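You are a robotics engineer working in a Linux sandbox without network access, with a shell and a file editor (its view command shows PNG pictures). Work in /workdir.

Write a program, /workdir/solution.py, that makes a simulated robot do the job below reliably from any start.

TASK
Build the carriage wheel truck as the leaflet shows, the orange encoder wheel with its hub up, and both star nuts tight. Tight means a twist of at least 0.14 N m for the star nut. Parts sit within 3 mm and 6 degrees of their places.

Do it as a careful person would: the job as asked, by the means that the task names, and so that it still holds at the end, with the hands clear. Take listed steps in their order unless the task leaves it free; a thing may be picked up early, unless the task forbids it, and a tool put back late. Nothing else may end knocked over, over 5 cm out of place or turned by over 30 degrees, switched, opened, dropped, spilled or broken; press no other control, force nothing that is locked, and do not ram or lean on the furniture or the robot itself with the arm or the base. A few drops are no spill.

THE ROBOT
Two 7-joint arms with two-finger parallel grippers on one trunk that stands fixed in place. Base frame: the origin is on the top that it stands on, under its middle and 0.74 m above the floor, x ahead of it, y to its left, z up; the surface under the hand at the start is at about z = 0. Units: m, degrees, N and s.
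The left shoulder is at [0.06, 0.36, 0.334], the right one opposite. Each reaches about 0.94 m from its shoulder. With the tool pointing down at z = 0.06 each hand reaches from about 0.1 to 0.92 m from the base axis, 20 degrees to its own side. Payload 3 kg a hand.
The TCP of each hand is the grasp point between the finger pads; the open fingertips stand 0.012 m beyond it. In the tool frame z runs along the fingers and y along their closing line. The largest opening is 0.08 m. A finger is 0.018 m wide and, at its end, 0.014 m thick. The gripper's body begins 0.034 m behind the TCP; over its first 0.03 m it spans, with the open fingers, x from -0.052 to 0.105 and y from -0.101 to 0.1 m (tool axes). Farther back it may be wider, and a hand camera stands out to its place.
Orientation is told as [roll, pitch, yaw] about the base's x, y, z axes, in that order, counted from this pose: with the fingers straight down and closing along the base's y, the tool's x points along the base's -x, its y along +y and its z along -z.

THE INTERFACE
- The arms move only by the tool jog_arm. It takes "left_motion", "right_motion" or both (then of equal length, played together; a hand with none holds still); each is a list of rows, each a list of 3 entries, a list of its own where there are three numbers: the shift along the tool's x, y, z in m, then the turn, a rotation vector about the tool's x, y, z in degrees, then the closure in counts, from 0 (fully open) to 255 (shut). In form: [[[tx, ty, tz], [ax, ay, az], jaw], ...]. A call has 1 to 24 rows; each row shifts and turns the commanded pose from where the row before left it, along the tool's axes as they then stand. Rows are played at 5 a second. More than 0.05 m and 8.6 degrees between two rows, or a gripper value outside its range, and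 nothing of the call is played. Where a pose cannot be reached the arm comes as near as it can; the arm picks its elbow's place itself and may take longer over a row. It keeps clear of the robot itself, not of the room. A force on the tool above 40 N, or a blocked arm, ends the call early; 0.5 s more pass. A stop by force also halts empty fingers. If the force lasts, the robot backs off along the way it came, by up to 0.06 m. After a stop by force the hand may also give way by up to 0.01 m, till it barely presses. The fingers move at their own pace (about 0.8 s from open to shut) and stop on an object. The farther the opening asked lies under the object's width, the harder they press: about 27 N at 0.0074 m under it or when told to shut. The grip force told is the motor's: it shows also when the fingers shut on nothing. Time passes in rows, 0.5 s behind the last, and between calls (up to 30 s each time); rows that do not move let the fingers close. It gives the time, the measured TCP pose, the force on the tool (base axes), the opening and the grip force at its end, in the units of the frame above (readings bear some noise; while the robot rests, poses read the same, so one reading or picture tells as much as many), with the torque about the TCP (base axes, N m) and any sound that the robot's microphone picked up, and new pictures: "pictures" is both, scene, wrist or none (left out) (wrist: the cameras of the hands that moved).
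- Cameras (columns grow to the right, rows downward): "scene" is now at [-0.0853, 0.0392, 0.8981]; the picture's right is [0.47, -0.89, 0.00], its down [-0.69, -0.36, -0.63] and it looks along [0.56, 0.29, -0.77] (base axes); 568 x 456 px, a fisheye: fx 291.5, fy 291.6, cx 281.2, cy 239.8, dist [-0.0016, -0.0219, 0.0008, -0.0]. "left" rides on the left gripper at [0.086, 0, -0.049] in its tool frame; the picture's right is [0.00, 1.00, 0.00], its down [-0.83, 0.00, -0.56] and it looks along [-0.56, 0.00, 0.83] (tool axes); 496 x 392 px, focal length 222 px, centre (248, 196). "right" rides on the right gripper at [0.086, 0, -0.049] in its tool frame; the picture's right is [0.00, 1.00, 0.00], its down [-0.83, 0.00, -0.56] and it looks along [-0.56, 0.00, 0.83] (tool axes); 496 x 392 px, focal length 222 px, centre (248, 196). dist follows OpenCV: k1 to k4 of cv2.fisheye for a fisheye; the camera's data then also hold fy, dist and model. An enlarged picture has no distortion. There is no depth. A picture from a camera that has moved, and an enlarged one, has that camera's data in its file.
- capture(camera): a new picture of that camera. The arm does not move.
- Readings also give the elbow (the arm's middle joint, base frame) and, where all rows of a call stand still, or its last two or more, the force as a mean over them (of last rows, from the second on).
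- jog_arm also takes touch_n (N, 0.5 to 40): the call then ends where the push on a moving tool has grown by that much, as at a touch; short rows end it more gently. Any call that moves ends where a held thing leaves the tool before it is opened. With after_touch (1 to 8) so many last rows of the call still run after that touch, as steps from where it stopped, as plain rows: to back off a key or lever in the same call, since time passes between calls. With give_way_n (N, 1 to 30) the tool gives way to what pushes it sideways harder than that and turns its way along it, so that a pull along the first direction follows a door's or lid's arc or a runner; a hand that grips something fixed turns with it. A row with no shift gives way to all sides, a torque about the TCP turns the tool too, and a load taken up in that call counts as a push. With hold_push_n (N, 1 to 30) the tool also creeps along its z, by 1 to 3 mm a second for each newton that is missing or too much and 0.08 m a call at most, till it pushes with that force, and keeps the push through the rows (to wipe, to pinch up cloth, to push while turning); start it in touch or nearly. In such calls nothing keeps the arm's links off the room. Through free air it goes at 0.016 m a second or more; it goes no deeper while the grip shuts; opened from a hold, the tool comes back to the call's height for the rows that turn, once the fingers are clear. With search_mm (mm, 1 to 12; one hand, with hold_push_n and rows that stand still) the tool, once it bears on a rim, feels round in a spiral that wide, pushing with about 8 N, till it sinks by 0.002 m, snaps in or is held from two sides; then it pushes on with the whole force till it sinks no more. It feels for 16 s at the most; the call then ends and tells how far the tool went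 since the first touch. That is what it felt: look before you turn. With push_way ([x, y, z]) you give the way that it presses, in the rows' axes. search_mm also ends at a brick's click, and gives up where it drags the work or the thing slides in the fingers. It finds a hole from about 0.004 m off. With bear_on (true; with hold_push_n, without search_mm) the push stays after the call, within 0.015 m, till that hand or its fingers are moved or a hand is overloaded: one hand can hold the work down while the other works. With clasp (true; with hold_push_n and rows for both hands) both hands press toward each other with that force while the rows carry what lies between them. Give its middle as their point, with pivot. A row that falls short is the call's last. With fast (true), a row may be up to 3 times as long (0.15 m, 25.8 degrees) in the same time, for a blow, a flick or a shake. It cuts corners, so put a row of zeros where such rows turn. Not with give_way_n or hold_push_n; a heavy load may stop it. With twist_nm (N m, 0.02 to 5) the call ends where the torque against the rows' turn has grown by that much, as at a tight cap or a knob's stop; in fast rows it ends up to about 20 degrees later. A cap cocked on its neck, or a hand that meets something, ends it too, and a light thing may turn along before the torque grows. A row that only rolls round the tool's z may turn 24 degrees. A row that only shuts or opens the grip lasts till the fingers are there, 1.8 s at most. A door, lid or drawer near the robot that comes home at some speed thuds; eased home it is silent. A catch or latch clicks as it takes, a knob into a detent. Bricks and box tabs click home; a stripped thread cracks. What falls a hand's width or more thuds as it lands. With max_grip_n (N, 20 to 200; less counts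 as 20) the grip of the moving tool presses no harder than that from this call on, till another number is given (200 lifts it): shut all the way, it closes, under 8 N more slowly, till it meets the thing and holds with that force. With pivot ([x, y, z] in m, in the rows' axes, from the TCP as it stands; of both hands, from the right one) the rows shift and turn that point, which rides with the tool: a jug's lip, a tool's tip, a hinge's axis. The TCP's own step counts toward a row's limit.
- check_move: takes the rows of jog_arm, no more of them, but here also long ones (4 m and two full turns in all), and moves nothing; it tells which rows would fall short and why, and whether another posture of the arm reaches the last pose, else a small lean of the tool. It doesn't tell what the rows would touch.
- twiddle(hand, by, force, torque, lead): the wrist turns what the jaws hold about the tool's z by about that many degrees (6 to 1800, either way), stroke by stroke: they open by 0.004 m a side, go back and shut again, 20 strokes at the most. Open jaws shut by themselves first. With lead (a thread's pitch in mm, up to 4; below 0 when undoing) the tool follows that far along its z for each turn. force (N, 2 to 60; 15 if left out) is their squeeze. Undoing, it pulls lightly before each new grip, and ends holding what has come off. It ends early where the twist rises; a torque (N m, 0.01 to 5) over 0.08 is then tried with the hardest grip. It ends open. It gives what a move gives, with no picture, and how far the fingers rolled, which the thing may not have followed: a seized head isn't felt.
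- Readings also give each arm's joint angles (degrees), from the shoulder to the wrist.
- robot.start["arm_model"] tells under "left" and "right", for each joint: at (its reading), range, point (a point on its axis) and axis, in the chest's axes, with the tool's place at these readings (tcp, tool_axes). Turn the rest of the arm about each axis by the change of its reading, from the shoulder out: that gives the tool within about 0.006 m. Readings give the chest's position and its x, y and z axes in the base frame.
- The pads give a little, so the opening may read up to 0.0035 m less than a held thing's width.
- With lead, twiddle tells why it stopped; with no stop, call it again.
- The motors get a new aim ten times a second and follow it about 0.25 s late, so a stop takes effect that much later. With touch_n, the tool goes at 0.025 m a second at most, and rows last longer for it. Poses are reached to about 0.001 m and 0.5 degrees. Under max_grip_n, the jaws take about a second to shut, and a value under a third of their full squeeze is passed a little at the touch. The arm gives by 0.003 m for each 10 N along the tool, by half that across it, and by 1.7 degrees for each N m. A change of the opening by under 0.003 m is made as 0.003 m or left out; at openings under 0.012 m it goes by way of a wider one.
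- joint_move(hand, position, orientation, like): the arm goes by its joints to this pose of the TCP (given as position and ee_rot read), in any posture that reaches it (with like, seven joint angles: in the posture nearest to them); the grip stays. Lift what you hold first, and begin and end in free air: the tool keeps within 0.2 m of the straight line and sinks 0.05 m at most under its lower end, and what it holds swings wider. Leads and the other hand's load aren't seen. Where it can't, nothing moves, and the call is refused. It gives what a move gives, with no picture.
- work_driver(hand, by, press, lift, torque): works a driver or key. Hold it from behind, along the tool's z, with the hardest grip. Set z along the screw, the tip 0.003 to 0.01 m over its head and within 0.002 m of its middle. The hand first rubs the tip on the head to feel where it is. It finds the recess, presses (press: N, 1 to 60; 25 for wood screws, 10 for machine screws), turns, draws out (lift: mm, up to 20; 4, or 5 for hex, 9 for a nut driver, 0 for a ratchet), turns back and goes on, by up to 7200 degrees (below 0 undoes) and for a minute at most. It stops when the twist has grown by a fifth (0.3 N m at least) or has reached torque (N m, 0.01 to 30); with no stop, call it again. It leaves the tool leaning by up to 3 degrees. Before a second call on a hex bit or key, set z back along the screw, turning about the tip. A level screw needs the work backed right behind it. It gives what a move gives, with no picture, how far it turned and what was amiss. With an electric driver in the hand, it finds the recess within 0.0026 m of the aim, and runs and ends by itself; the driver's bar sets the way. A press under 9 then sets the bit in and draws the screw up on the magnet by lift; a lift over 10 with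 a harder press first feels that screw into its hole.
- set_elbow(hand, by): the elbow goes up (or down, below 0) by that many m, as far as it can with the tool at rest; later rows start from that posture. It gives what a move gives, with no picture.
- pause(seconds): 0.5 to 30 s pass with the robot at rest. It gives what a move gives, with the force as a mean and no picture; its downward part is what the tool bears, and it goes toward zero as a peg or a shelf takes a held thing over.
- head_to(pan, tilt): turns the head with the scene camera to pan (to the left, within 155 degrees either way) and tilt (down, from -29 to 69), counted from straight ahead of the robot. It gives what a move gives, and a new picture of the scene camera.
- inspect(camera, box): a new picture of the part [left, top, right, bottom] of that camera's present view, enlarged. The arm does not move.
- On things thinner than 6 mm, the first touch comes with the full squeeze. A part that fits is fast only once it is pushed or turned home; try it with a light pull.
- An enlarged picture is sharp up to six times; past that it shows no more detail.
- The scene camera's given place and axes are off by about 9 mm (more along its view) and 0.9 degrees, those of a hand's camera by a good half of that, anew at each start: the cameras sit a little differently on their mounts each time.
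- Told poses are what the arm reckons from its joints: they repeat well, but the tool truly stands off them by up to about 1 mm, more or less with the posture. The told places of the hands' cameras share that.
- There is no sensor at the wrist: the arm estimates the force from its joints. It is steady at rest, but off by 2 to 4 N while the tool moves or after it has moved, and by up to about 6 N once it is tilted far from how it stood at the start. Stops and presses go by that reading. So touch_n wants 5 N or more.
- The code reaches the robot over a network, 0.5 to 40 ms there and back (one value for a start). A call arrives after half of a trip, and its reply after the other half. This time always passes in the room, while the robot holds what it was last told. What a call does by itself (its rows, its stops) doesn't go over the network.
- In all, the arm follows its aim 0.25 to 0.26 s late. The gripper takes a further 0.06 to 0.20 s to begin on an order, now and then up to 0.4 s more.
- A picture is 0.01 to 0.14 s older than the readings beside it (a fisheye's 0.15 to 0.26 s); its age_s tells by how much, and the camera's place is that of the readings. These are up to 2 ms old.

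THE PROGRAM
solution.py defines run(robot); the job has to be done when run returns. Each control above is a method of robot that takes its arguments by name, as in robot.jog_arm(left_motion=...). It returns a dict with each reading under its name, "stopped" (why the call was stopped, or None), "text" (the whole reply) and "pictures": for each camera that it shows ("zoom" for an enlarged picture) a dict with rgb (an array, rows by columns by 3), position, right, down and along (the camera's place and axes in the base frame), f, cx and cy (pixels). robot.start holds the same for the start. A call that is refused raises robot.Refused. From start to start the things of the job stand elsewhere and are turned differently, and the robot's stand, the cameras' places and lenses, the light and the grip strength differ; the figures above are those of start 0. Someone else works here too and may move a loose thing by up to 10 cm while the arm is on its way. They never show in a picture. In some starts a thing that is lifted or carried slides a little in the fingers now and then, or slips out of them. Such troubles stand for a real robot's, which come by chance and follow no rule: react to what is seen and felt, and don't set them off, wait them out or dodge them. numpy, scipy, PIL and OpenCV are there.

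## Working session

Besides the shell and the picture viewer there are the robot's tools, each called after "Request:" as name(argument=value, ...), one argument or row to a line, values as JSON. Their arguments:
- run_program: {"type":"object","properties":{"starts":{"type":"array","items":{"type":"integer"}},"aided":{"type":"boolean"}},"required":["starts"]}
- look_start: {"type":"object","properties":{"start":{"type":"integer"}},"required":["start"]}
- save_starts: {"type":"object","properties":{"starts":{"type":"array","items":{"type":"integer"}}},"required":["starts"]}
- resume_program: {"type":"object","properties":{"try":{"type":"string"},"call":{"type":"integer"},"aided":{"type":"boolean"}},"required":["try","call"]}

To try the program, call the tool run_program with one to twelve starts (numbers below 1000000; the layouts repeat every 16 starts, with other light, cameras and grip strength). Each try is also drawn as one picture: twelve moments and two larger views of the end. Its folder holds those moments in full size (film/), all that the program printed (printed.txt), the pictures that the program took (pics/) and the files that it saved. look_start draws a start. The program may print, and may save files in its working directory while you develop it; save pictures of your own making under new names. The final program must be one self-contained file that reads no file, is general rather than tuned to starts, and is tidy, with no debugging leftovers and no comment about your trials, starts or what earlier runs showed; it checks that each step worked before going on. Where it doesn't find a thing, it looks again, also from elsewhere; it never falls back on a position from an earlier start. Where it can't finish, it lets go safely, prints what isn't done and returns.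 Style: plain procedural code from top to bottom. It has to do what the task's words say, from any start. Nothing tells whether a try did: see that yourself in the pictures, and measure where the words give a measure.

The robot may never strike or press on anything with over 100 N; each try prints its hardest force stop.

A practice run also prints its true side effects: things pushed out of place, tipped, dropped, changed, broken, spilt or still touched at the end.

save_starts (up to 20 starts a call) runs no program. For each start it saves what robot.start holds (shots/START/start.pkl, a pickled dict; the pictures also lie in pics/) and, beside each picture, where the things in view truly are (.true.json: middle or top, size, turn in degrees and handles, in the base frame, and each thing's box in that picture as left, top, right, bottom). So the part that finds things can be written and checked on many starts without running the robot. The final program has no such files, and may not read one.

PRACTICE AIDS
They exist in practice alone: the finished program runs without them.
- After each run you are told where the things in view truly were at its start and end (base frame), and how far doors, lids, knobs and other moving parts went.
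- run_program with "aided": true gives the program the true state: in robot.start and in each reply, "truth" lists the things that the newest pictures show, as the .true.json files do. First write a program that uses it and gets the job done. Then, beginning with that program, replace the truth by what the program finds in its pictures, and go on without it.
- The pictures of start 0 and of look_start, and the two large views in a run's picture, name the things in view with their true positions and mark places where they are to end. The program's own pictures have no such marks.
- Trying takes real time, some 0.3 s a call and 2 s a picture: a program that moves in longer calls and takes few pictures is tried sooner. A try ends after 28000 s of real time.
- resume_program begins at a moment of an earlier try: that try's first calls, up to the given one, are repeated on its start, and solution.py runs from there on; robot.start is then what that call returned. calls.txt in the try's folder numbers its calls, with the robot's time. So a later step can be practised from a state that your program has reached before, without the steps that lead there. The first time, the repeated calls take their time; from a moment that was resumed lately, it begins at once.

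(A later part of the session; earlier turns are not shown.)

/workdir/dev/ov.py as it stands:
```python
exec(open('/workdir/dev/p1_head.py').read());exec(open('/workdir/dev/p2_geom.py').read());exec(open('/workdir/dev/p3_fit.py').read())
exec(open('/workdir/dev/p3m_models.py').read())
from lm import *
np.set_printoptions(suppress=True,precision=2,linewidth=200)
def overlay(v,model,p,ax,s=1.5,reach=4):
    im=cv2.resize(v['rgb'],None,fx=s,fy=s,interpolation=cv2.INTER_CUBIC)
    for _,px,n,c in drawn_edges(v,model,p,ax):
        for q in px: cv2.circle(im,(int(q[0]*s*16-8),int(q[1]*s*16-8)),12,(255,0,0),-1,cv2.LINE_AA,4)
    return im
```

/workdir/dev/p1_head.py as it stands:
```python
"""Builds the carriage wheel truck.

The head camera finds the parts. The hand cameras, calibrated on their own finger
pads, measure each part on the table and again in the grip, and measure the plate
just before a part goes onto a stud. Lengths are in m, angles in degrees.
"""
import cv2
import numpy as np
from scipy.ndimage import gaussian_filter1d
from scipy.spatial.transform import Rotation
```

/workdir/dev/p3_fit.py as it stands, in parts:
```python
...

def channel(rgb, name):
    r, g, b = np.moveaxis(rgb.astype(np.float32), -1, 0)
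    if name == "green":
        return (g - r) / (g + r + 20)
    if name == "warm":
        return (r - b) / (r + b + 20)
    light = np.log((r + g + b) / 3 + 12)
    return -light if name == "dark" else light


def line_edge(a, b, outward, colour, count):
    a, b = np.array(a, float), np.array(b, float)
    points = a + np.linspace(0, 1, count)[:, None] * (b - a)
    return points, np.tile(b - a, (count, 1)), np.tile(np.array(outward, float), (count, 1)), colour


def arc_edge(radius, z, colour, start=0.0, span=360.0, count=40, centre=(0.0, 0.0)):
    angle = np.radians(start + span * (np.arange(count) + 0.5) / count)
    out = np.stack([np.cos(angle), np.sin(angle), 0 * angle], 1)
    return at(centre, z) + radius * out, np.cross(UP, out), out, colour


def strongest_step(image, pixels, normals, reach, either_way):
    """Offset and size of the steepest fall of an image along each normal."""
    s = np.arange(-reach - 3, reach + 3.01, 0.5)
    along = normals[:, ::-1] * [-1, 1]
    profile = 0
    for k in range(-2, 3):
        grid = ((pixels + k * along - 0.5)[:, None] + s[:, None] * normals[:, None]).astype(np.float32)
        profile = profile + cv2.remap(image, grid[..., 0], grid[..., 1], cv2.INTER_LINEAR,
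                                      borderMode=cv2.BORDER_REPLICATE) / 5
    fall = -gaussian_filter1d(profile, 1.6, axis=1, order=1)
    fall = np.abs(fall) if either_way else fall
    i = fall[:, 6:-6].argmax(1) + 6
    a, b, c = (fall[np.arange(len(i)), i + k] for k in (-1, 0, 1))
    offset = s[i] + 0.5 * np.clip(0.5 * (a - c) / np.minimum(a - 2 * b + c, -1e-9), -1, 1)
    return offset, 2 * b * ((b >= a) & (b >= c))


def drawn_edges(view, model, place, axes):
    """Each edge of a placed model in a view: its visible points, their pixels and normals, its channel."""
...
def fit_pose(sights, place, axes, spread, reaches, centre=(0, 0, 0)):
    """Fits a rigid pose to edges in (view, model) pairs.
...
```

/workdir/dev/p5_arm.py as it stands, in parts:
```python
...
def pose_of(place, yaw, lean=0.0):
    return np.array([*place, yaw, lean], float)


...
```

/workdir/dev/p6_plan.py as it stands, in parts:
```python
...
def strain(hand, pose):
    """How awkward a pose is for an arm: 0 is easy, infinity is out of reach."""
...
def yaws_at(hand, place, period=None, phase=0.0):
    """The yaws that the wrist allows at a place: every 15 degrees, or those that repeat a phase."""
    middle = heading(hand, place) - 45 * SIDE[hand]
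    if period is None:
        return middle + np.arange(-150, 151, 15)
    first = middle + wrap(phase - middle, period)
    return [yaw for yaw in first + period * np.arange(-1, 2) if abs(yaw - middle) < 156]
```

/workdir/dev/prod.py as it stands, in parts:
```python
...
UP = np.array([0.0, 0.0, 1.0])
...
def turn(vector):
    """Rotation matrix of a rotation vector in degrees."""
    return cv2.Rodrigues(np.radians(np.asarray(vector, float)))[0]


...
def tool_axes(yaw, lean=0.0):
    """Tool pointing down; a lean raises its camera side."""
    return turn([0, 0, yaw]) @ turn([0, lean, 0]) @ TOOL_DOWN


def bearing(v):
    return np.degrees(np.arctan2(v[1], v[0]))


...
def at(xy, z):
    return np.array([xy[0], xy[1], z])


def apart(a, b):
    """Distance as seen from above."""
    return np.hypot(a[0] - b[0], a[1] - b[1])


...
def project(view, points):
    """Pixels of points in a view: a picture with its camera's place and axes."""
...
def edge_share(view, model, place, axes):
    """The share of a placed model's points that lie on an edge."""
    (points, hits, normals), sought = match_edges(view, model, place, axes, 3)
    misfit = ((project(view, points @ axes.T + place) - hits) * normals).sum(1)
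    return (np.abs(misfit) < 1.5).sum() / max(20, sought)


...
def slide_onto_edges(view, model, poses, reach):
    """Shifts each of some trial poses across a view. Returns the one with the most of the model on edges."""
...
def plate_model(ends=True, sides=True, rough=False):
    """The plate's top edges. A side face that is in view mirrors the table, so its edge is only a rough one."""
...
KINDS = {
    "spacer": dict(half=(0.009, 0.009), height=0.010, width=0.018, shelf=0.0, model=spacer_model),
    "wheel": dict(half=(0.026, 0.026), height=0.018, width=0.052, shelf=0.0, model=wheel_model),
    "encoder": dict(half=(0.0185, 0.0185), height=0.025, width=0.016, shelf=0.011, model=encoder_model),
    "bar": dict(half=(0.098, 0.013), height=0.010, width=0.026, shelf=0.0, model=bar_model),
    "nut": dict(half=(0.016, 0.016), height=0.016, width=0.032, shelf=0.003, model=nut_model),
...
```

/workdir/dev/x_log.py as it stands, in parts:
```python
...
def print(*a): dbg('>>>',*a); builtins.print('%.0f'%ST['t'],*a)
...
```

```bash
cd /workdir/dev; cat > lm.py <<'E'
import sys,glob,pickle,numpy as np,cv2
def grid(ims,cols,size=None,out='/workdir/pics/m.png'):
    size=size or 496
    hh=int(size*392/496)
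    rows=(len(ims)+cols-1)//cols
    G=np.zeros((hh*rows,size*cols,3),np.uint8)
    for i,a in enumerate(ims):
        s=min(size/a.shape[1],hh/a.shape[0]); a=cv2.resize(a,None,fx=s,fy=s,interpolation=cv2.INTER_AREA)
        G[hh*(i//cols):,size*(i%cols):][:a.shape[0],:a.shape[1]]=a
    cv2.imwrite(out,G[...,::-1])
def load(run,start):
    L=pickle.load(open(f'/workdir/runs/{run:03d}_start{start}/log.pkl','rb'))
    for v in L:
        if v['rgb'].ndim<3: v['rgb']=cv2.imdecode(v['rgb'],1)
    return L
E
cat > sh1.py <<'E'
exec(open('/workdir/dev/ov.py').read())
L=load(17,13);L1=load(17,1)
ims=[]
for i in (92,94): ims.append(L[i]['rgb'])
for v in (L[7],L[10],L[46],L[25]):
    u=dict(v,place=v['mount'][0],axes=v['mount'][1],tool=(np.zeros(3),np.eye(3),v['tool'][2]))
    p,a,s=max(v['fits'],key=lambda f:f[2])
    ims.append(overlay(u,KINDS[v['held']['kind']]['model'],p,a))
grid(ims,3,660)
E
export OMP_NUM_THREADS=1; python3 sh1.py
```

```text
(no output)
```

View /workdir/pics/m.png

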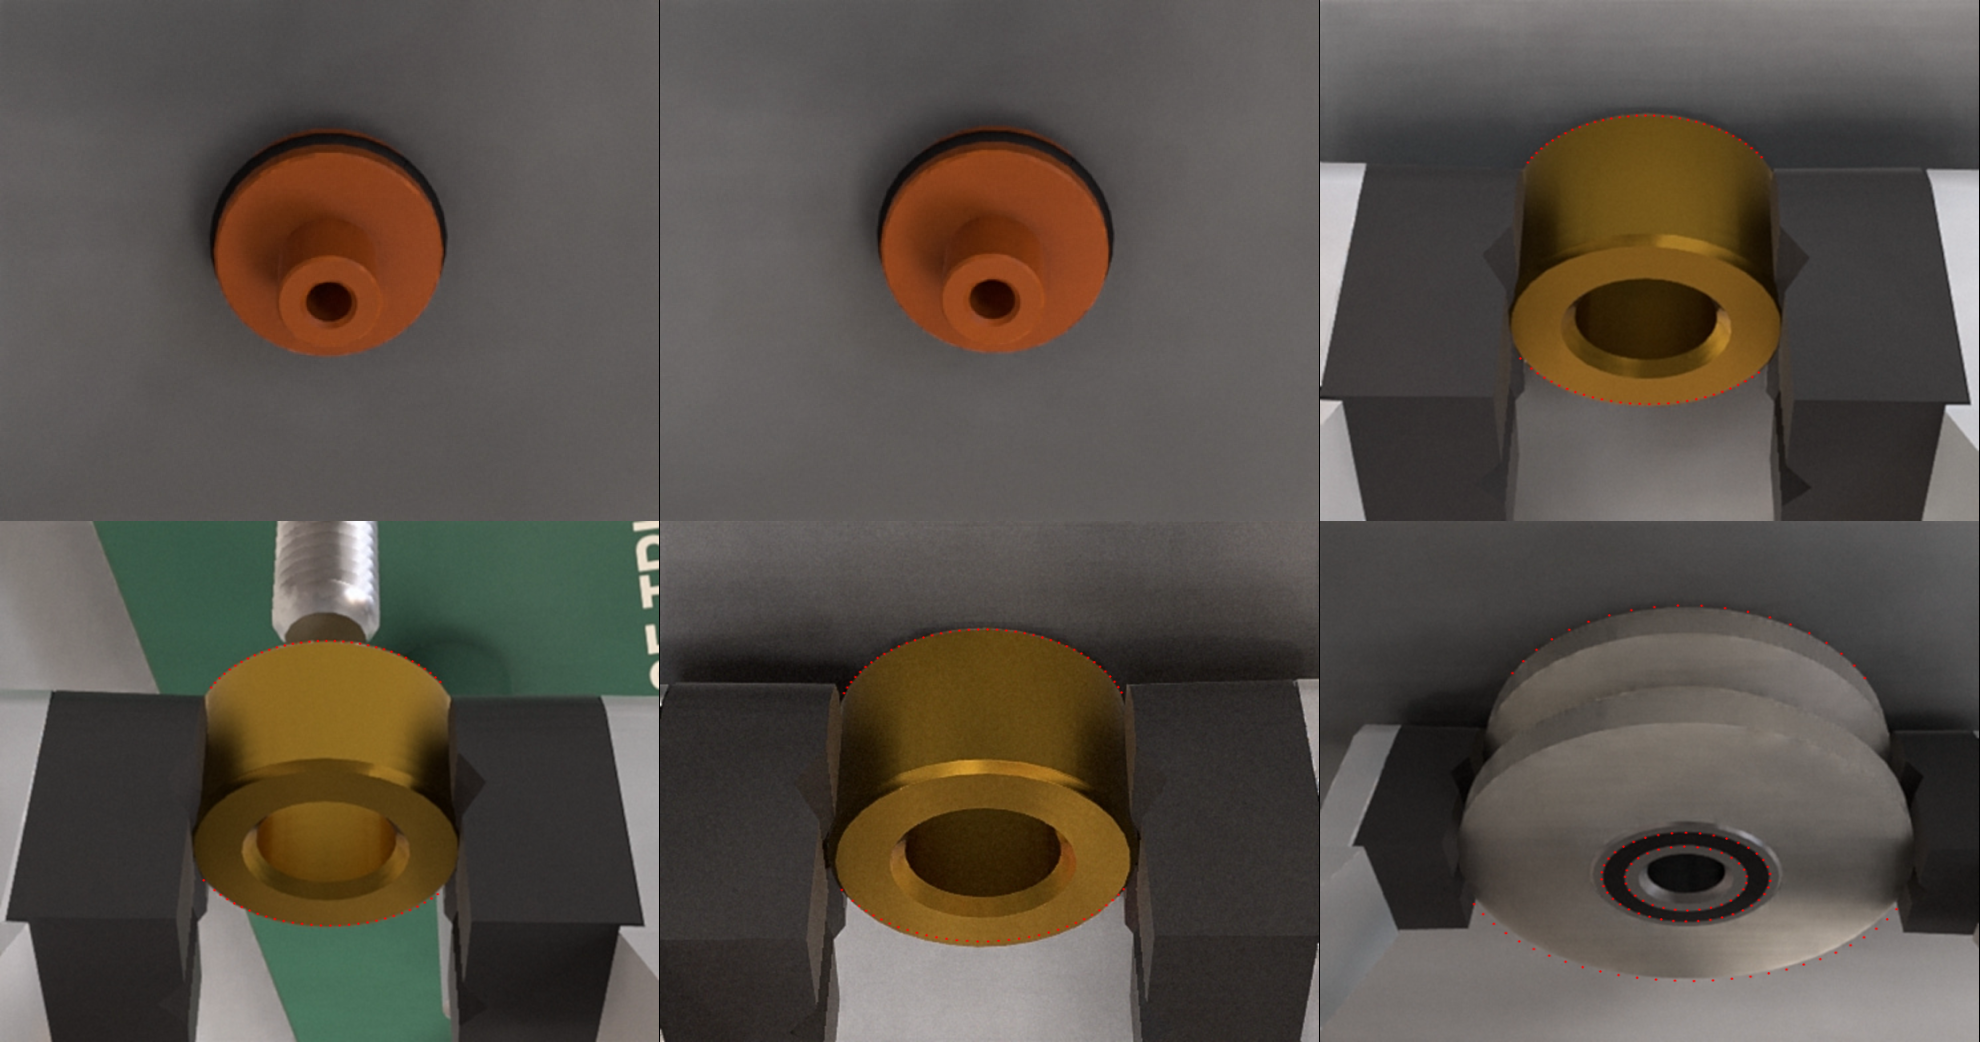

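```bash
cd /workdir; ls shots/13 shots/13/pics | head -20; python3 -c "
import json,glob
f=sorted(glob.glob('shots/13/pics/*scene*.true.json'))[0]
print(open(f).read()[:1200])"; ls runs/017_start13 | head; ls runs/017_start13/pics | wc -l; ls runs/017_start13/pics | sed -n 20,30p; du -sh runs; df -h /workdir | tail -1; python3 -c "
import json;L=json.load(open('/workdir/dev/layouts.json'));print(type(L), L['13'] if isinstance(L,dict) else L[13])"
```

```text
shots/13:
pics
start.pkl

shots/13/pics:
000_left.json
000_left.png
000_left.true.json
000_right.json
000_right.png
000_right.true.json
000_scene.json
000_scene.png
000_scene.true.json
{"time_s": 0.0, "things": [{"name": "truck plate", "centre": [0.27, -0.023, 0.038], "size": [0.24, 0.08, 0.076], "yaw": -88.0, "tilt": 0, "foot_top_z": [0.0, 0.076], "box": [255, 219, 330, 244]}, {"name": "brass spacer", "centre": [0.441, 0.19, 0.005], "size": [0.018, 0.018, 0.01], "yaw": -42.0, "tilt": 0, "foot_top_z": [0.0, 0.01]}, {"name": "grooved wheel", "centre": [0.387, 0.122, 0.009], "size": [0.052, 0.052, 0.018], "yaw": -180.0, "tilt": 0, "foot_top_z": [0.0, 0.018], "box": [243, 190, 259, 206]}, {"name": "brass spacer", "centre": [0.428, -0.195, 0.005], "size": [0.018, 0.018, 0.01], "yaw": -180.0, "tilt": 0, "foot_top_z": [0.0, 0.01]}, {"name": "grooved wheel", "centre": [0.154, 0.019, 0.009], "size": [0.052, 0.052, 0.018], "yaw": -131.0, "tilt": 0, "foot_top_z": [0.0, 0.018], "box": [269, 256, 286, 273]}, {"name": "encoder wheel", "centre": [0.398, -0.259, 0.013], "size": [0.037, 0.037, 0.025], "yaw": -172.0, "tilt": 0, "foot_top_z": [0.0, 0.025], "box": [354, 196, 366, 208]}, {"name": "keeper bar", "centre": [0.412, -0.064, 0.005], "size": [0.196, 0.026, 0.01], "yaw": -77.0, "tilt": 0, "foot_top_z": [0.0, 0.01], "box": [277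, 186, 333, 203]}, {"name": "star nut", "centre"
calls.txt
dbg.txt
film
film.png
log.pkl
pics
printed.txt
solution.py
764
014_zoom.png
019_zoom.json
019_zoom.png
020_zoom.json
020_zoom.png
021_zoom.json
021_zoom.png
025_zoom.json
025_zoom.png
031_right.json
031_right.png
1.2G	runs
/dev/vda        252G  2.6G   79G   4% /
<class 'dict'> [{'name': 'truck plate', 'centre': [0.27, -0.023, 0.038], 'size': [0.24, 0.08, 0.076], 'yaw': -88.0, 'tilt': 0, 'foot_top_z': [0.0, 0.076]}, {'name': 'brass spacer', 'centre': [0.441, 0.19, 0.005], 'size': [0.018, 0.018, 0.01], 'yaw': -42.0, 'tilt': 0, 'foot_top_z': [0.0, 0.01]}, {'name': 'grooved wheel', 'centre': [0.387, 0.122, 0.009], 'size': [0.052, 0.052, 0.018], 'yaw': -180.0, 'tilt': 0, 'foot_top_z': [0.0, 0.018]}, {'name': 'brass spacer', 'centre': [0.428, -0.195, 0.005], 'size': [0.018, 0.018, 0.01], 'yaw': -180.0, 'tilt': 0, 'foot_top_z': [0.0, 0.01], 'box': [409, 58, 429, 75]}, {'name': 'grooved wheel', 'centre': [0.154, 0.019, 0.009], 'size': [0.052, 0.052, 0.018], 'yaw': -131.0, 'tilt': 0, 'foot_top_z': [0.0, 0.018]}, {'name': 'encoder wheel', 'centre': [0.398, -0.259, 0.013], 'size': [0.037, 0.037, 0.025], 'yaw': -172.0, 'tilt': 0, 'foot_top_z': [0.0, 0.025], 'box': [360, 16, 396, 57]}, {'name': 'keeper bar', 'centre': [0.412, -0.064, 0.005], 'size': [0.196, 0.026, 0.01], 'yaw': -77.0, 'tilt': 0, 'foot_top_z': [0.0, 0.01], 'box': [439, 49, 496, 84]}, {'name': 'star nut', 'centre': [0.307, 0.352, 0.008], 'size': [0.032, 0.032, 0.016], 'yaw': 7.0, 'tilt': 0, 'foot_top_z': [0.0, 0.016]}, {'name': 'star nut', 'centre': [0.357, -0.42, 0.008], 'size': [0.032, 0.032, 0.016], 'yaw': 146.0, 'tilt': 0, 'foot_top_z': [0.0, 0.016], 'box': [235, 0, 254, 8]}, {'name': 'brass spacer', 'centre': [0.335, -0.259, 0.005], 'size': [0.018, 0.018,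 0.01], 'yaw': 73.0, 'tilt': 0, 'foot_top_z': [0.0, 0.01]}, {'name': 'brass spacer', 'centre': [0.221, 0.237, 0.005], 'size': [0.018, 0.018, 0.01], 'yaw': -79.0, 'tilt': 0, 'foot_top_z': [0.0, 0.01]}, {'name': 'leaflet', 'centre': [0.64, -0.038, 0.133], 'size': [0.42, 0.193, 0.265], 'yaw': -90.0, 'tilt': 0, 'foot_top_z': [0.0, 0.265], 'box': [327, 151, 496, 390]}]
```

```bash
cd /workdir/dev; cat > sh1.py <<'E'
exec(open('/workdir/dev/ov.py').read())
L=load(17,13);L1=load(17,1)
ims=[]
for v in (L[3],L[38],L1[4],L1[122],L1[130],L1[136]):
    p,a,s=v['fits'][-1]
    print(v['tag'],v['t'],p*1000,s,v['f'],[edge_share(v,plate_model(e,not e),p,a) for e in (True,False)])
    ims.append(overlay(v,plate_model(),p,a))
grid(ims,3,660)
E
export OMP_NUM_THREADS=1; python3 sh1.py
```

```text
see_plate 24.3 [268.87 -23.31  -0.38] 0.9375 252.2 [np.float64(0.8125), np.float64(1.0)]
put_on/see_plate 196.5 [271.01 -23.35   0.67] 0.7708333333333334 251.4 [np.float64(0.625), np.float64(0.84375)]
see_plate 31.9 [ 259.52 -103.78    0.22] 0.8472222222222222 249.3 [np.float64(0.8333333333333334), np.float64(0.8541666666666666)]
put_on/see_plate 633.0 [ 259.05 -103.66    0.22] 0.7777777777777778 237.7 [np.float64(0.3125), np.float64(0.9895833333333334)]
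put_on/see_plate 663.4 [ 258.75 -103.74    0.44] 0.7708333333333334 239.0 [np.float64(0.3333333333333333), np.float64(0.9791666666666666)]
see_plate 687.4 [ 258.9  -103.65    0.34] 0.7569444444444444 235.1 [np.float64(0.2916666666666667), np.float64(0.9791666666666666)]
```

View /workdir/pics/m.png

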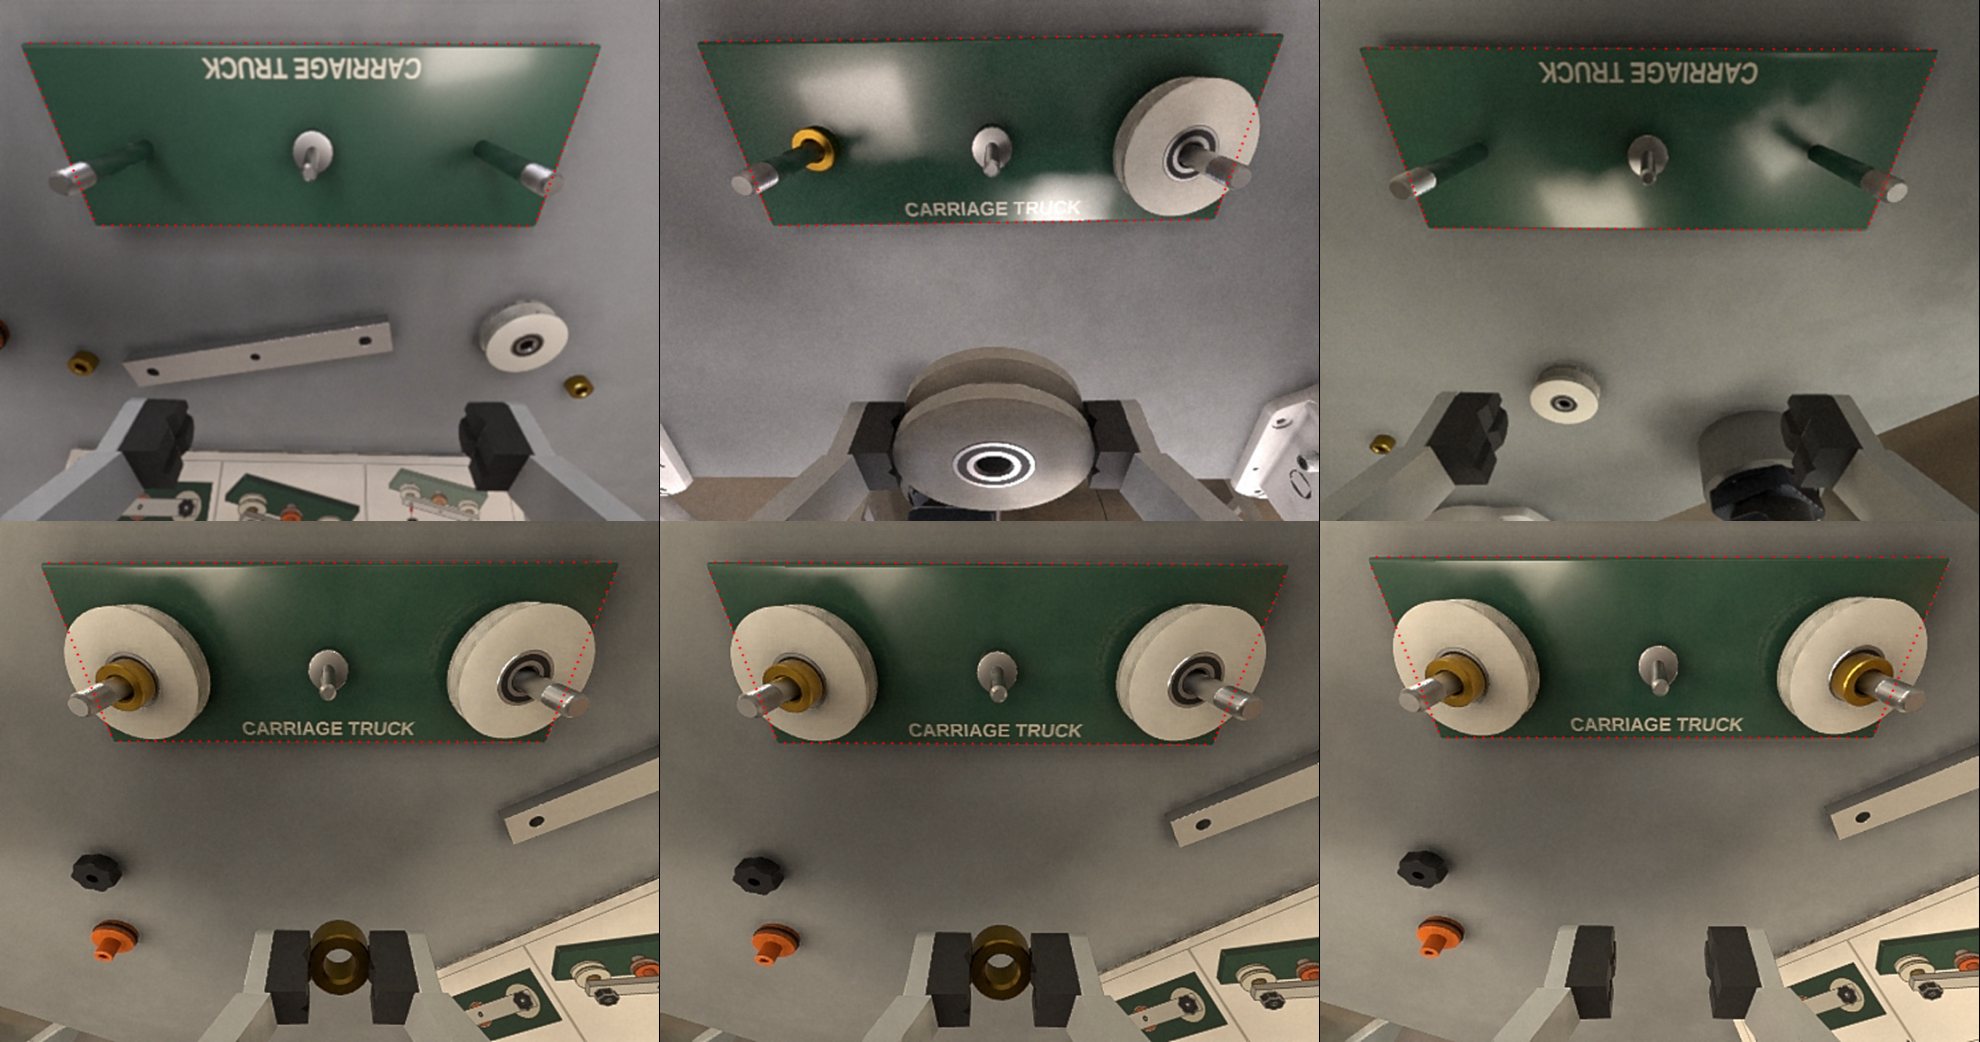

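```bash
cd /workdir/dev; cat > ev1.py <<'E'
exec(open('/workdir/dev/ov.py').read())
import json,collections
LAY=json.load(open('layouts.json'))
NM={'truck plate':'plate','brass spacer':'spacer','grooved wheel':'wheel','encoder wheel':'encoder','keeper bar':'bar','star nut':'nut'}
for s in (13,6,0,1):
    L=load(17,s);T=[(NM.get(t['name']),np.array(t['centre'])) for t in LAY[str(s%16)]]
    E=collections.defaultdict(list)
    for v in L:
        if not v['fits']: continue
        p,a,sh=v['fits'][-1];ax=v['tool'][1];f=at(-ax[:,0],0);f/=np.linalg.norm(f);l=np.cross(UP,f)
        if v['tag'].endswith('see_plate'): k='plate'
        elif v['tag'].endswith('see_part') and sh>0.5: k='part'
        else: continue
        nm,c=min([t for t in T if t[0] and (t[0]=='plate')==(k=='plate')],key=lambda t:apart(t[1],p))
        if apart(c,p)>0.004: continue
        d=p-at(c,0)
        key=(nm,v['h'],'near' if v['tool'][0][2]<0.08 else 'far', int(round(bearing(f)/30)*30) if k=='plate' else 0)
        E[key].append([d@f*1000,d@l*1000,d[2]*1000])
    for k in sorted(E): print(s,k,len(E[k]),np.mean(E[k],0),np.std(E[k],0))
E
python3 ev1.py
```

```text
13 ('plate', 'left', 'far', -180) 5 [-0.93  0.09  0.87] [0.1  0.16 0.13]
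13 ('plate', 'right', 'far', 0) 13 [-1.01 -0.42 -0.39] [0.11 0.14 0.13]
13 ('spacer', 'left', 'far', 0) 1 [-0.75  1.44  0.65] [0. 0. 0.]
13 ('spacer', 'left', 'near', 0) 1 [-1.12  1.45  1.07] [0. 0. 0.]
13 ('spacer', 'right', 'far', 0) 3 [-0.95 -0.08 -0.02] [0.35 0.2  0.17]
13 ('spacer', 'right', 'near', 0) 3 [-1.68  0.1   0.42] [0.66 0.18 0.06]
13 ('wheel', 'left', 'far', 0) 1 [-0.54  0.61 -0.06] [0. 0. 0.]
13 ('wheel', 'left', 'near', 0) 1 [-0.52  0.32 -0.09] [0. 0. 0.]
13 ('wheel', 'right', 'far', 0) 1 [-0.73  0.56 -0.1 ] [0. 0. 0.]
13 ('wheel', 'right', 'near', 0) 1 [-1.38  0.77 -0.19] [0. 0. 0.]
6 ('plate', 'left', 'far', 0) 2 [-0.54  0.27 -0.28] [0.06 0.02 0.06]
6 ('plate', 'right', 'far', 0) 13 [-0.57  0.66 -0.11] [0.1  0.24 0.1 ]
6 ('spacer', 'right', 'far', 0) 4 [-0.52 -0.16  0.27] [0.31 0.36 0.23]
6 ('spacer', 'right', 'near', 0) 4 [-1.19 -0.01  0.66] [0.3  0.24 0.18]
6 ('wheel', 'right', 'far', 0) 2 [-0.88  0.27 -0.13] [0.03 0.18 0.  ]
6 ('wheel', 'right', 'near', 0) 2 [-0.94  0.31 -0.1 ] [0.21 0.32 0.04]
0 ('plate', 'left', 'far', 0) 13 [-0.57 -0.42  0.86] [0.07 0.13 0.14]
0 ('plate', 'right', 'far', 0) 6 [-1.75  0.49 -0.09] [0.11 0.12 0.09]
0 ('spacer', 'left', 'far', 0) 4 [0.62 0.03 0.33] [0.2  0.34 0.14]
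0 ('spacer', 'left', 'near', 0) 4 [0.34 0.21 0.55] [0.15 0.28 0.17]
0 ('wheel', 'left', 'far', 0) 2 [ 1.03 -0.03 -0.07] [0.12 0.28 0.04]
0 ('wheel', 'left', 'near', 0) 2 [ 1.71  0.09 -0.36] [0.11 0.03 0.18]
1 ('plate', 'left', 'far', -30) 22 [-0.18  0.23  0.24] [0.12 0.16 0.1 ]
1 ('plate', 'right', 'far', 150) 10 [-0.06 -0.45  0.33] [0.14 0.15 0.14]
1 ('spacer', 'left', 'far', 0) 2 [-0.18  0.16  0.32] [0.1  0.38 0.42]
1 ('spacer', 'left', 'near', 0) 2 [-1.02  0.    0.82] [0.26 0.41 0.02]
1 ('spacer', 'right', 'far', 0) 2 [-0.41 -0.04  0.58] [0.   0.01 0.01]
1 ('spacer', 'right', 'near', 0) 2 [-1.    0.17  0.92] [0.17 0.09 0.14]
1 ('wheel', 'left', 'far', 0) 1 [ 0.07 -0.03 -0.1 ] [0. 0. 0.]
1 ('wheel', 'right', 'far', 0) 1 [ 0.42 -0.42 -0.16] [0. 0. 0.]
1 ('wheel', 'right', 'near', 0) 1 [ 0.35 -0.45 -0.29] [0. 0. 0.]
```

```bash
cd /workdir/dev; python3 - <<'E'
import re
s=open('p3_fit.py').read()
old=s[s.index('def channel('):s.index('def line_edge')]
new='''def channel(rgb, name):
    """A colour channel, measured against the brightness round about."""
    r, g, b = np.moveaxis(rgb.astype(np.float32), -1, 0)
    light = (r + g + b) / 3
    value = {"green": (g - r) / 2, "warm": (r - b) / 2, "dark": -light}.get(name, light)
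    return value / (cv2.GaussianBlur(light, (0, 0), 20) + 12)


'''
s=s.replace(old,new)
s=s.replace('''def strongest_step(''','''def rim_edge(eye, radius, z, chamfer, colour, span=150.0, count=36):
    """The outline of a chamfered cylinder: the far side of its top, or at z = 0 the near side of its foot."""
    way = 1 if z > 0 else -1
    points, tangents, out, _ = arc_edge(radius, z, colour, bearing(-way * eye) - span / 2, span, count)
    facing = ((eye - points) * (out + way * UP)).sum(1) > 0
    return points - chamfer * np.where((facing == (way > 0))[:, None], way * UP, out), tangents, out, colour


def strongest_step(''')
open('p3_fit.py','w').write(s)
E
cat > pf.py <<'E'
exec(open('/workdir/dev/ov.py').read())
from scipy.optimize import least_squares
def held_view(v): return dict(v,place=v['mount'][0],axes=v['mount'][1],tool=(np.zeros(3),np.eye(3),v['tool'][2]))
def best(v): return max(v['fits'],key=lambda f:f[2])
def strip(v): return {k:x for k,x in v.items() if k not in('green','warm','dark','light','any')}
def residuals(v,model,p,a,reach=4):
    out=[]
    for pts,px,n,c in drawn_edges(v,model,p,a):
        o,s=strongest_step(v[c],px,n,reach,c=='any');out.append((o[s>0.02],s))
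    return out
E
cat > f1.py <<'E'
exec(open('/workdir/dev/pf.py').read())
V=[]
for s in (13,6,0,1):
    V+=[(s,strip(held_view(v))) for v in load(17,s) if v['tag']=='pick/see_held' ]
for kind,R,H,cs in (('spacer',.009,.01,(.3,.45,.6,.75)),('wheel',.026,.018,(0,.5,.8,1.1))):
  for c in cs:
    if kind=='spacer': m=lambda e:[rim_edge(e,R,H,c/1e3,'warm',160),rim_edge(e,R,0,c/1e3,'warm',150)]
    else: m=lambda e:[rim_edge(e,R,H,c/1e3,'any',170),rim_edge(e,R,0,c/1e3,'any',130)]
    E=[]
    for s,v in V:
        if v['held']['kind']!=kind: continue
        p,a,_=best(v);p,a,sh=fit_pose([(v,m)],p,a,[.002,.001,.002,.1,3,.1],(8,4,3,3),(0,0,H/2))
        tp,ta,_=v['tool0'] if 'tool0' in v else (None,None,None)
        r=np.concatenate([x[0] for x in residuals(v,m,p,a)])
        h=v['held'];lean=lambda a:np.degrees(np.arctan2(a[0,2],-a[2,2]))
        ax0=h['axes'];up=ax0[:,2]
        nl=round(lean(ax0)/15)*15; T=tool_axes(0,nl); w=T@p
        E.append([w[0]*1e3,(w[2]+0.002+0.012*np.cos(np.radians(nl))+0.009*np.sin(np.radians(nl)))*1e3,lean(a)-lean(ax0),np.sqrt(np.mean(np.minimum(r**2,2))),sh])
    print(kind,c,len(E),np.mean(E,0),np.std(E,0))
E
time python3 f1.py
```

```text
spacer 0.3 37 [ 0.97 -1.22 -1.01  0.38  0.98] [0.84 0.69 0.87 0.07 0.05]
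spacer 0.45 37 [ 0.49 -0.77 -0.43  0.31  0.98] [0.78 0.69 0.92 0.08 0.06]
spacer 0.6 37 [-0.03 -0.3   0.1   0.31  0.98] [0.73 0.69 1.06 0.07 0.06]
spacer 0.75 37 [-0.58  0.19  0.59  0.34  0.98] [0.72 0.71 1.27 0.07 0.05]
wheel 0 9 [ 0.92 -0.51 -1.07  0.65  0.9 ] [0.44 0.46 0.26 0.11 0.04]
wheel 0.5 9 [ 0.4  -0.19 -0.6   0.46  0.96] [0.4  0.38 0.27 0.11 0.03]
wheel 0.8 9 [-0.02  0.08 -0.42  0.34  0.97] [0.4  0.4  0.23 0.08 0.02]
wheel 1.1 9 [-0.39  0.32 -0.19  0.33  0.97] [0.43 0.42 0.19 0.06 0.02]
real	0m3.889s
user	0m3.825s
sys	0m0.220s
```

```bash
cd /workdir/dev; cat > f2.py <<'E'
exec(open('/workdir/dev/pf.py').read())
V=[]
for s,xy in ((13,(.398,-.259)),(6,(.29,-.32)),(0,(.282,-.368)),(1,(.301,-.412))):
    L=[v for v in load(17,s) if v['tag']=='pick/see_part' and apart(v['tool'][0],xy)<0.03 and v['fits'][-1][2]<0.45]
    V.append((strip(L[0]),at(xy,0)))
def mk(q):
    q=np.array(q)/1e3
    return lambda e:[arc_edge(q[0],q[1],'warm',count=48),arc_edge(q[2],.025,'any',count=30),arc_edge(q[3],q[4],'dark',count=24),arc_edge(q[5],q[6],'dark',bearing(e)-80,160,30)]
q=[17.2,10.5,7.6,3.3,24.3,18.3,6]
ims=[]
for v,p in V:
    m=mk(q);p,a=slide_onto_edges(v,m,[(p,np.eye(3))],30);p,a,sh=fit_pose([(v,m)],p,a,[.003,.003,.0004,1e-4,1e-4,1e-4],(12,6,3))
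    print(p*1e3,sh,[(np.round(np.median(o),1),len(o),round(float(np.median(s)),2)) for o,s in residuals(v,m,p,a,6)])
    c=project(v,p+0.012*UP);im=overlay(v,m,p,a,3);x,y=(c*3).astype(int);ims.append(im[max(0,y-330):y+330,max(0,x-400):x+400])
grid(ims,2,800)
E
python3 f2.py
```

```text
[ 396.3  -259.32   -0.84] 0.24242424242424243 [(np.float64(4.0), 28, 0.03), (np.float64(-2.1), 23, 0.09), (np.float64(0.3), 14, 0.11), (np.float64(1.0), 29, 0.18)]
[ 288.57 -320.41   -0.45] 0.25757575757575757 [(np.float64(1.8), 23, 0.0), (np.float64(-2.5), 23, 0.07), (np.float64(-0.0), 16, 0.12), (np.float64(0.8), 30, 0.18)]
[ 279.76 -368.03   -0.82] 0.2727272727272727 [(np.float64(1.6), 22, 0.0), (np.float64(-0.8), 18, 0.05), (np.float64(-2.9), 17, 0.1), (np.float64(0.8), 28, 0.18)]
[ 299.32 -412.17   -0.58] 0.2878787878787879 [(np.float64(1.3), 23, 0.0), (np.float64(-1.5), 20, 0.06), (np.float64(-1.4), 20, 0.13), (np.float64(0.8), 29, 0.25)]
```

View /workdir/pics/m.png

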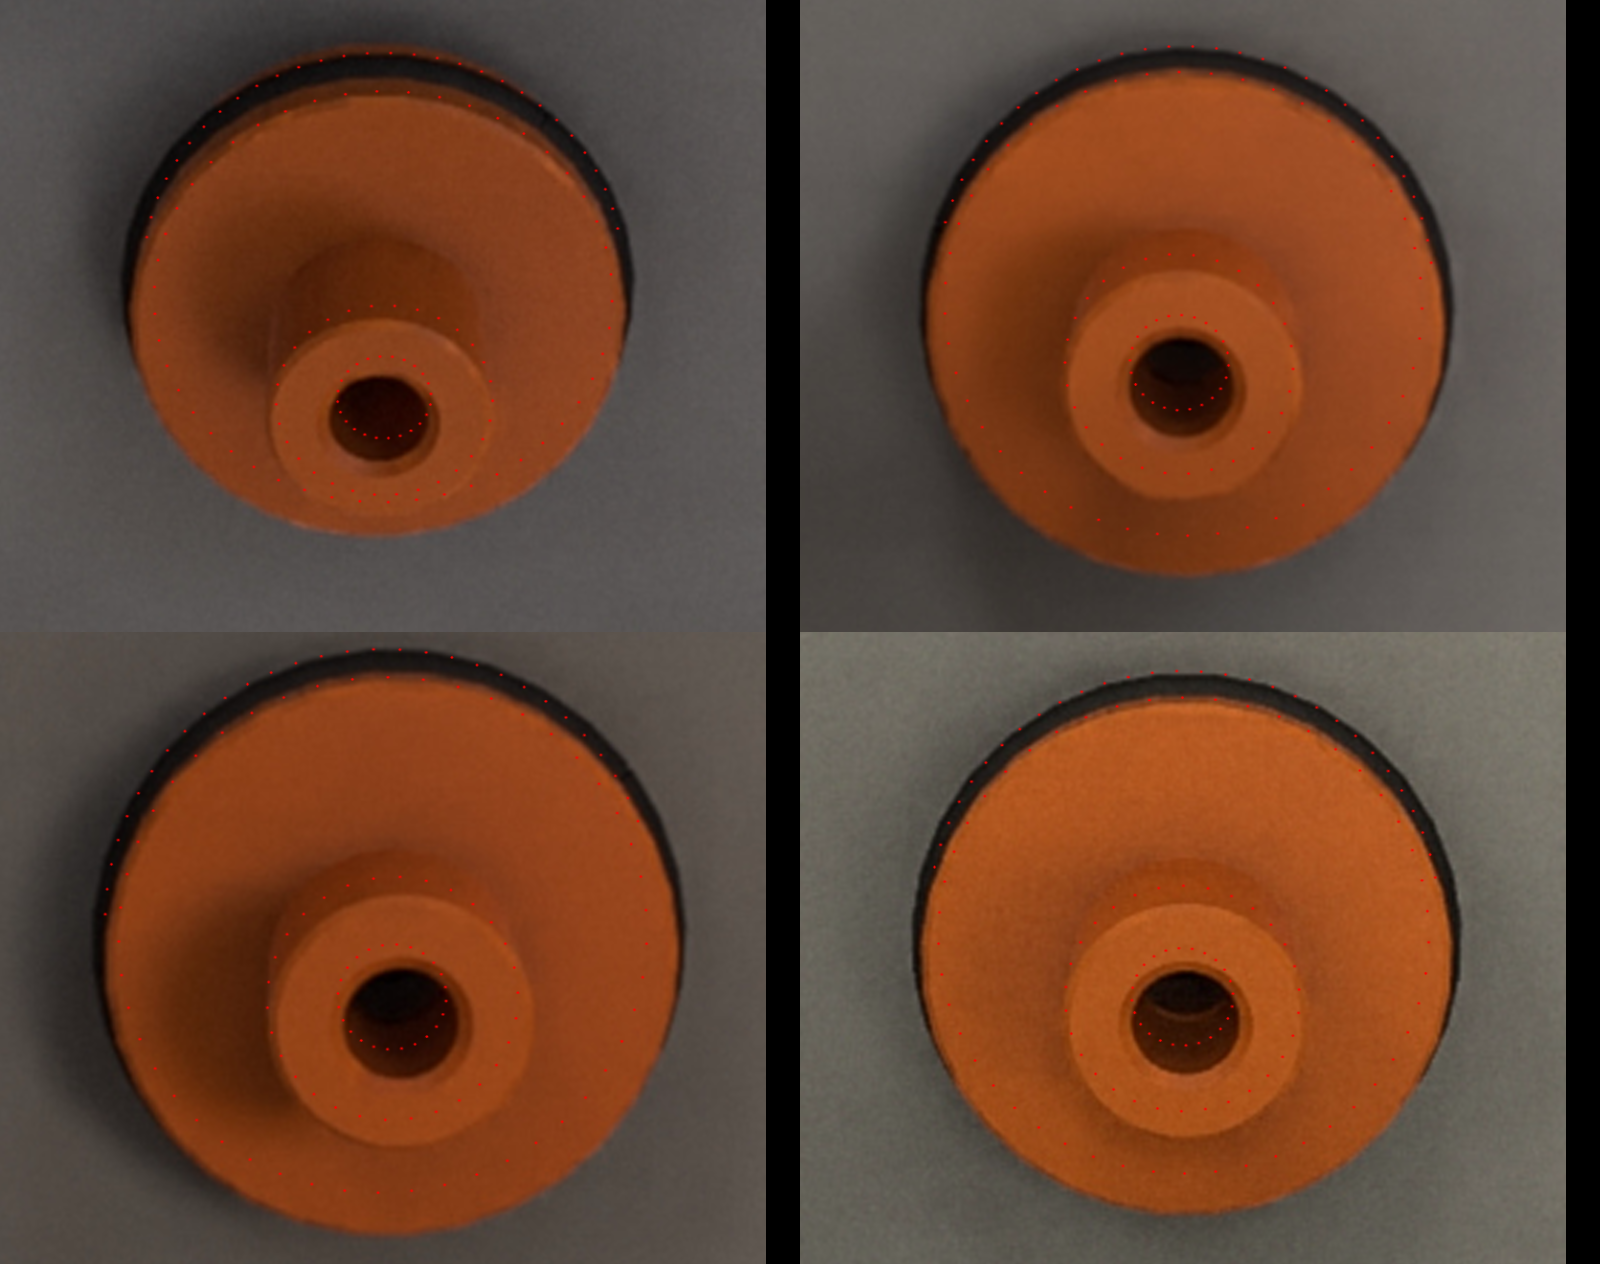

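```bash
cd /workdir/dev; cat >> pf.py <<'E'
def fit_dims(V,mk,q,free,reaches=(10,6,4,3,3),spread=(.003,.003,.0004,1e-4,1e-4,1e-4),qs=1.0):
    """V: list of [view,p,a]; joint fit of dims q (mm) and poses"""
    q=np.array(q,float);q0=q.copy();P0=[(p.copy(),a.copy()) for _,p,a in V];X=np.zeros((len(V),6));sp=np.array(spread)
    def pose(i,x): return P0[i][0]+x[:3]*sp[:3],turn(x[3:]*sp[3:])@P0[i][1]
    for reach in reaches:
        M=[]
        for i,(v,_,_) in enumerate(V):
            p,a=pose(i,X[i]);eye=(v['place']-p)@a;ed=mk(q)(eye);rec=[]
            for j,e in enumerate(ed):
                for pts,px,n,c in drawn_edges(v,lambda _:[e],p,a):
                    o,s=strongest_step(v[c],px,n,reach,c=='any');idx=np.array([np.argmin(np.linalg.norm(e[0]-t,axis=1)) for t in pts]);g=s>0.03
                    rec.append((j,idx[g],(px+o[:,None]*n)[g],n[g]))
            M.append((eye,rec))
        def res(z):
            qq=q.copy();qq[free]=z[:len(free)];xx=z[len(free):].reshape(-1,6);out=[(qq-q0)/qs,xx.ravel()]
            for i,(eye,rec) in enumerate(M):
                p,a=pose(i,xx[i]);ed=mk(qq)(eye)
                for j,idx,h,n in rec: out.append(((project(V[i][0],ed[j][0][idx]@a.T+p)-h)*n).sum(1))
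            return np.concatenate(out)
        r=least_squares(res,np.r_[q[free],X.ravel()],loss='soft_l1',f_scale=max(.5,reach/5),diff_step=None,x_scale=1,max_nfev=15)
        q[free]=r.x[:len(free)];X=r.x[len(free):].reshape(-1,6)
    return q,[pose(i,X[i]) for i in range(len(V))]
E
cat > f2.py <<'E'
exec(open('/workdir/dev/pf.py').read())
V=[]
for s,xy in ((13,(.398,-.259)),(6,(.29,-.32)),(0,(.282,-.368)),(1,(.301,-.412))):
    L=[v for v in load(17,s) if v['tag']=='pick/see_part' and apart(v['tool'][0],xy)<0.03 and v['fits'][-1][2]<0.45]
    V.append([strip(L[0]),at(xy,0),np.eye(3)])
def mk(q):
    q=np.array(q)/1e3
    return lambda e:[arc_edge(q[0],q[1],'warm',count=48),arc_edge(q[2],.025,'any',count=30),arc_edge(q[3],q[4],'dark',count=24),arc_edge(q[5],q[6],'dark',bearing(e)-80,160,30)]
q=[18.6,11,7.8,3.5,24.3,19.6,6]
for x in V: x[1],x[2]=slide_onto_edges(x[0],mk(q),[(x[1],np.eye(3))],30)
q,P=fit_dims(V,mk,q,[0,1,2,3,4,5,6],qs=3);print(q)
ims=[]
for (v,_,_),(p,a) in zip(V,P):
    m=mk(q)
    print(p*1e3,[(round(float(np.median(o)),1),len(o),round(float(np.median(s)),2)) for o,s in residuals(v,m,p,a,6)])
    c=project(v,p+0.012*UP);im=overlay(v,m,p,a,3);x,y=(c*3).astype(int);ims.append(im[max(0,y-330):y+330,max(0,x-400):x+400])
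grid(ims,4,480)
E
python3 f2.py
```

```text
[18.6  10.99  7.84  3.47 25.21 19.63  6.48]
[ 397.25 -258.86   -0.32] [(0.3, 48, 0.14), (0.0, 30, 0.07), (0.1, 24, 0.22), (-0.0, 30, 0.18)]
[ 289.69 -319.67    0.  ] [(0.1, 48, 0.14), (0.3, 30, 0.08), (-0.0, 24, 0.21), (-0.1, 30, 0.18)]
[ 281.   -367.55   -0.24] [(-0.1, 48, 0.15), (0.0, 30, 0.08), (-0.1, 24, 0.21), (0.1, 30, 0.19)]
[ 300.54 -411.54   -0.25] [(-0.0, 48, 0.16), (0.0, 30, 0.09), (0.1, 24, 0.25), (-0.0, 30, 0.25)]
```

View /workdir/pics/m.png

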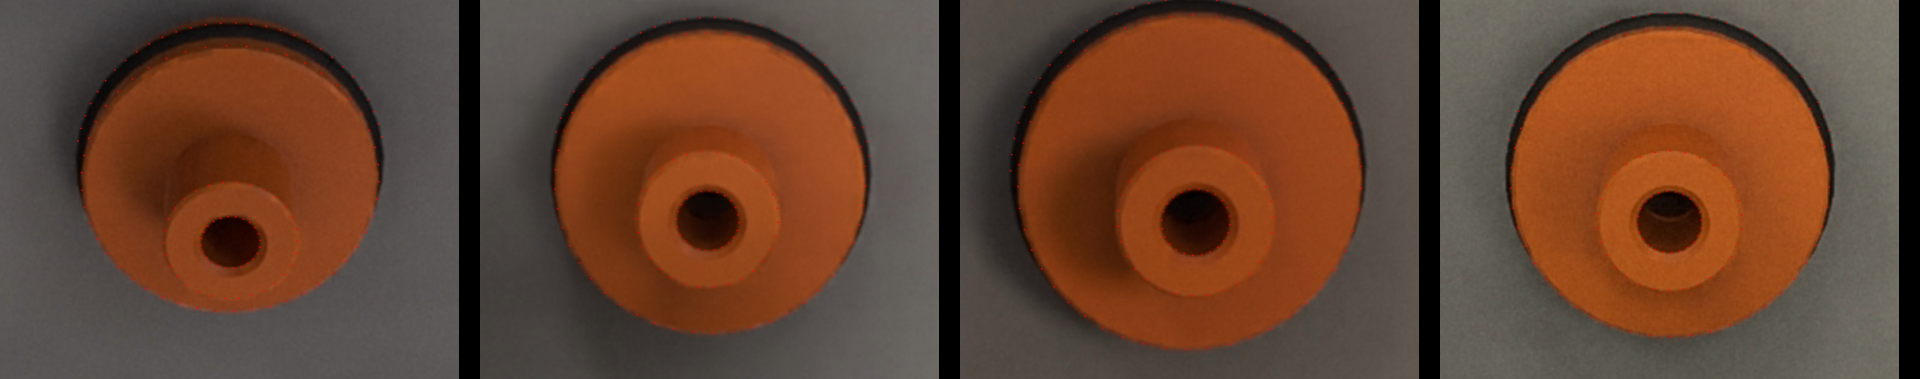

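```bash
cd /workdir/dev; cat > g1.py <<'E'
for f in 'p1_head p2_geom p3_fit p3m_models p4_find p5_arm p6_plan'.split(): exec(open(f+'.py').read())
import json
LAY=json.load(open('layouts.json'))
for s in range(16):
    T=LAY[str(s)];pl=[t for t in T if t['name']=='truck plate'][0];lf=[t for t in T if t['name']=='leaflet'][0]
    out=[]
    n=turn([0,0,lf['yaw']+90])[:,0];edge=np.array(lf['centre'])-n*0.0965
    for st in (-1,1):
        p=np.array(pl['centre'])+turn([0,0,pl['yaw']])[:,0]*0.08*st
        c=[[min([strain(h,pose_of(at(p,z),y)) for y in yaws_at(h,p)]) for z in (0.047,0.079)] for h in ('left','right')]
        out.append('(%.0f,%.0f) leaf %.0f L %.1f %.1f R %.1f %.1f'%(*(p[:2]*1e3),((edge-p)@n)*1e3,*c[0],*c[1]))
    print(s,' | '.join(out))
E
python3 g1.py
```

```text
0 (315,167) leaf 208 L 0.2 0.2 R 0.5 0.5 | (321,7) leaf 205 L 0.4 0.4 R 0.4 0.4
1 (204,-163) leaf 348 L 1.3 1.3 R 1.8 2.3 | (314,-45) leaf 237 L 0.4 0.4 R 0.3 0.3
2 (282,86) leaf 245 L 0.3 0.3 R 0.4 0.4 | (280,-74) leaf 256 L 0.4 0.4 R 0.3 0.3
3 (124,198) leaf 430 L inf inf R 2.4 2.4 | (226,76) leaf 321 L 0.3 0.2 R 0.4 0.4
4 (297,187) leaf 177 L 0.2 0.4 R 0.6 0.6 | (291,27) leaf 171 L 0.3 0.3 R 0.4 0.4
5 (240,-129) leaf 267 L 0.5 0.5 R 0.2 0.4 | (238,31) leaf 239 L 0.3 0.3 R 0.4 0.3
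6 (300,8) leaf 249 L 0.3 0.3 R 0.4 0.4 | (300,-152) leaf 263 L 0.5 0.5 R 0.2 0.2
7 (264,137) leaf 204 L 0.2 0.2 R 0.5 0.5 | (270,-23) leaf 184 L 0.4 0.4 R 0.3 0.3
8 (300,181) leaf 215 L 0.2 0.2 R 0.5 0.5 | (300,21) leaf 232 L 0.3 0.3 R 0.4 0.4
9 (289,24) leaf 195 L 0.3 0.3 R 0.4 0.4 | (297,-136) leaf 228 L 0.5 0.5 R 0.3 0.2
10 (262,107) leaf 298 L 0.2 0.2 R 0.4 0.4 | (420,87) leaf 139 L 0.4 0.4 R 0.5 0.5
11 (264,118) leaf 294 L 0.2 0.2 R 0.4 0.4 | (252,-42) leaf 294 L 0.4 0.4 R 0.3 0.3
12 (339,259) leaf 213 L 0.2 0.3 R 0.6 0.6 | (339,99) leaf 208 L 0.3 0.3 R 0.5 0.5
13 (267,57) leaf 276 L 0.3 0.3 R 0.4 0.4 | (273,-103) leaf 271 L 0.4 0.4 R 0.3 0.3
14 (125,-12) leaf 403 L 0.3 0.3 R 0.3 0.3 | (277,38) leaf 256 L 0.3 0.3 R 0.4 0.4
15 (289,243) leaf 234 L 1.4 1.8 R 1.2 1.2 | (301,83) leaf 211 L 0.3 0.3 R 0.4 0.4
```

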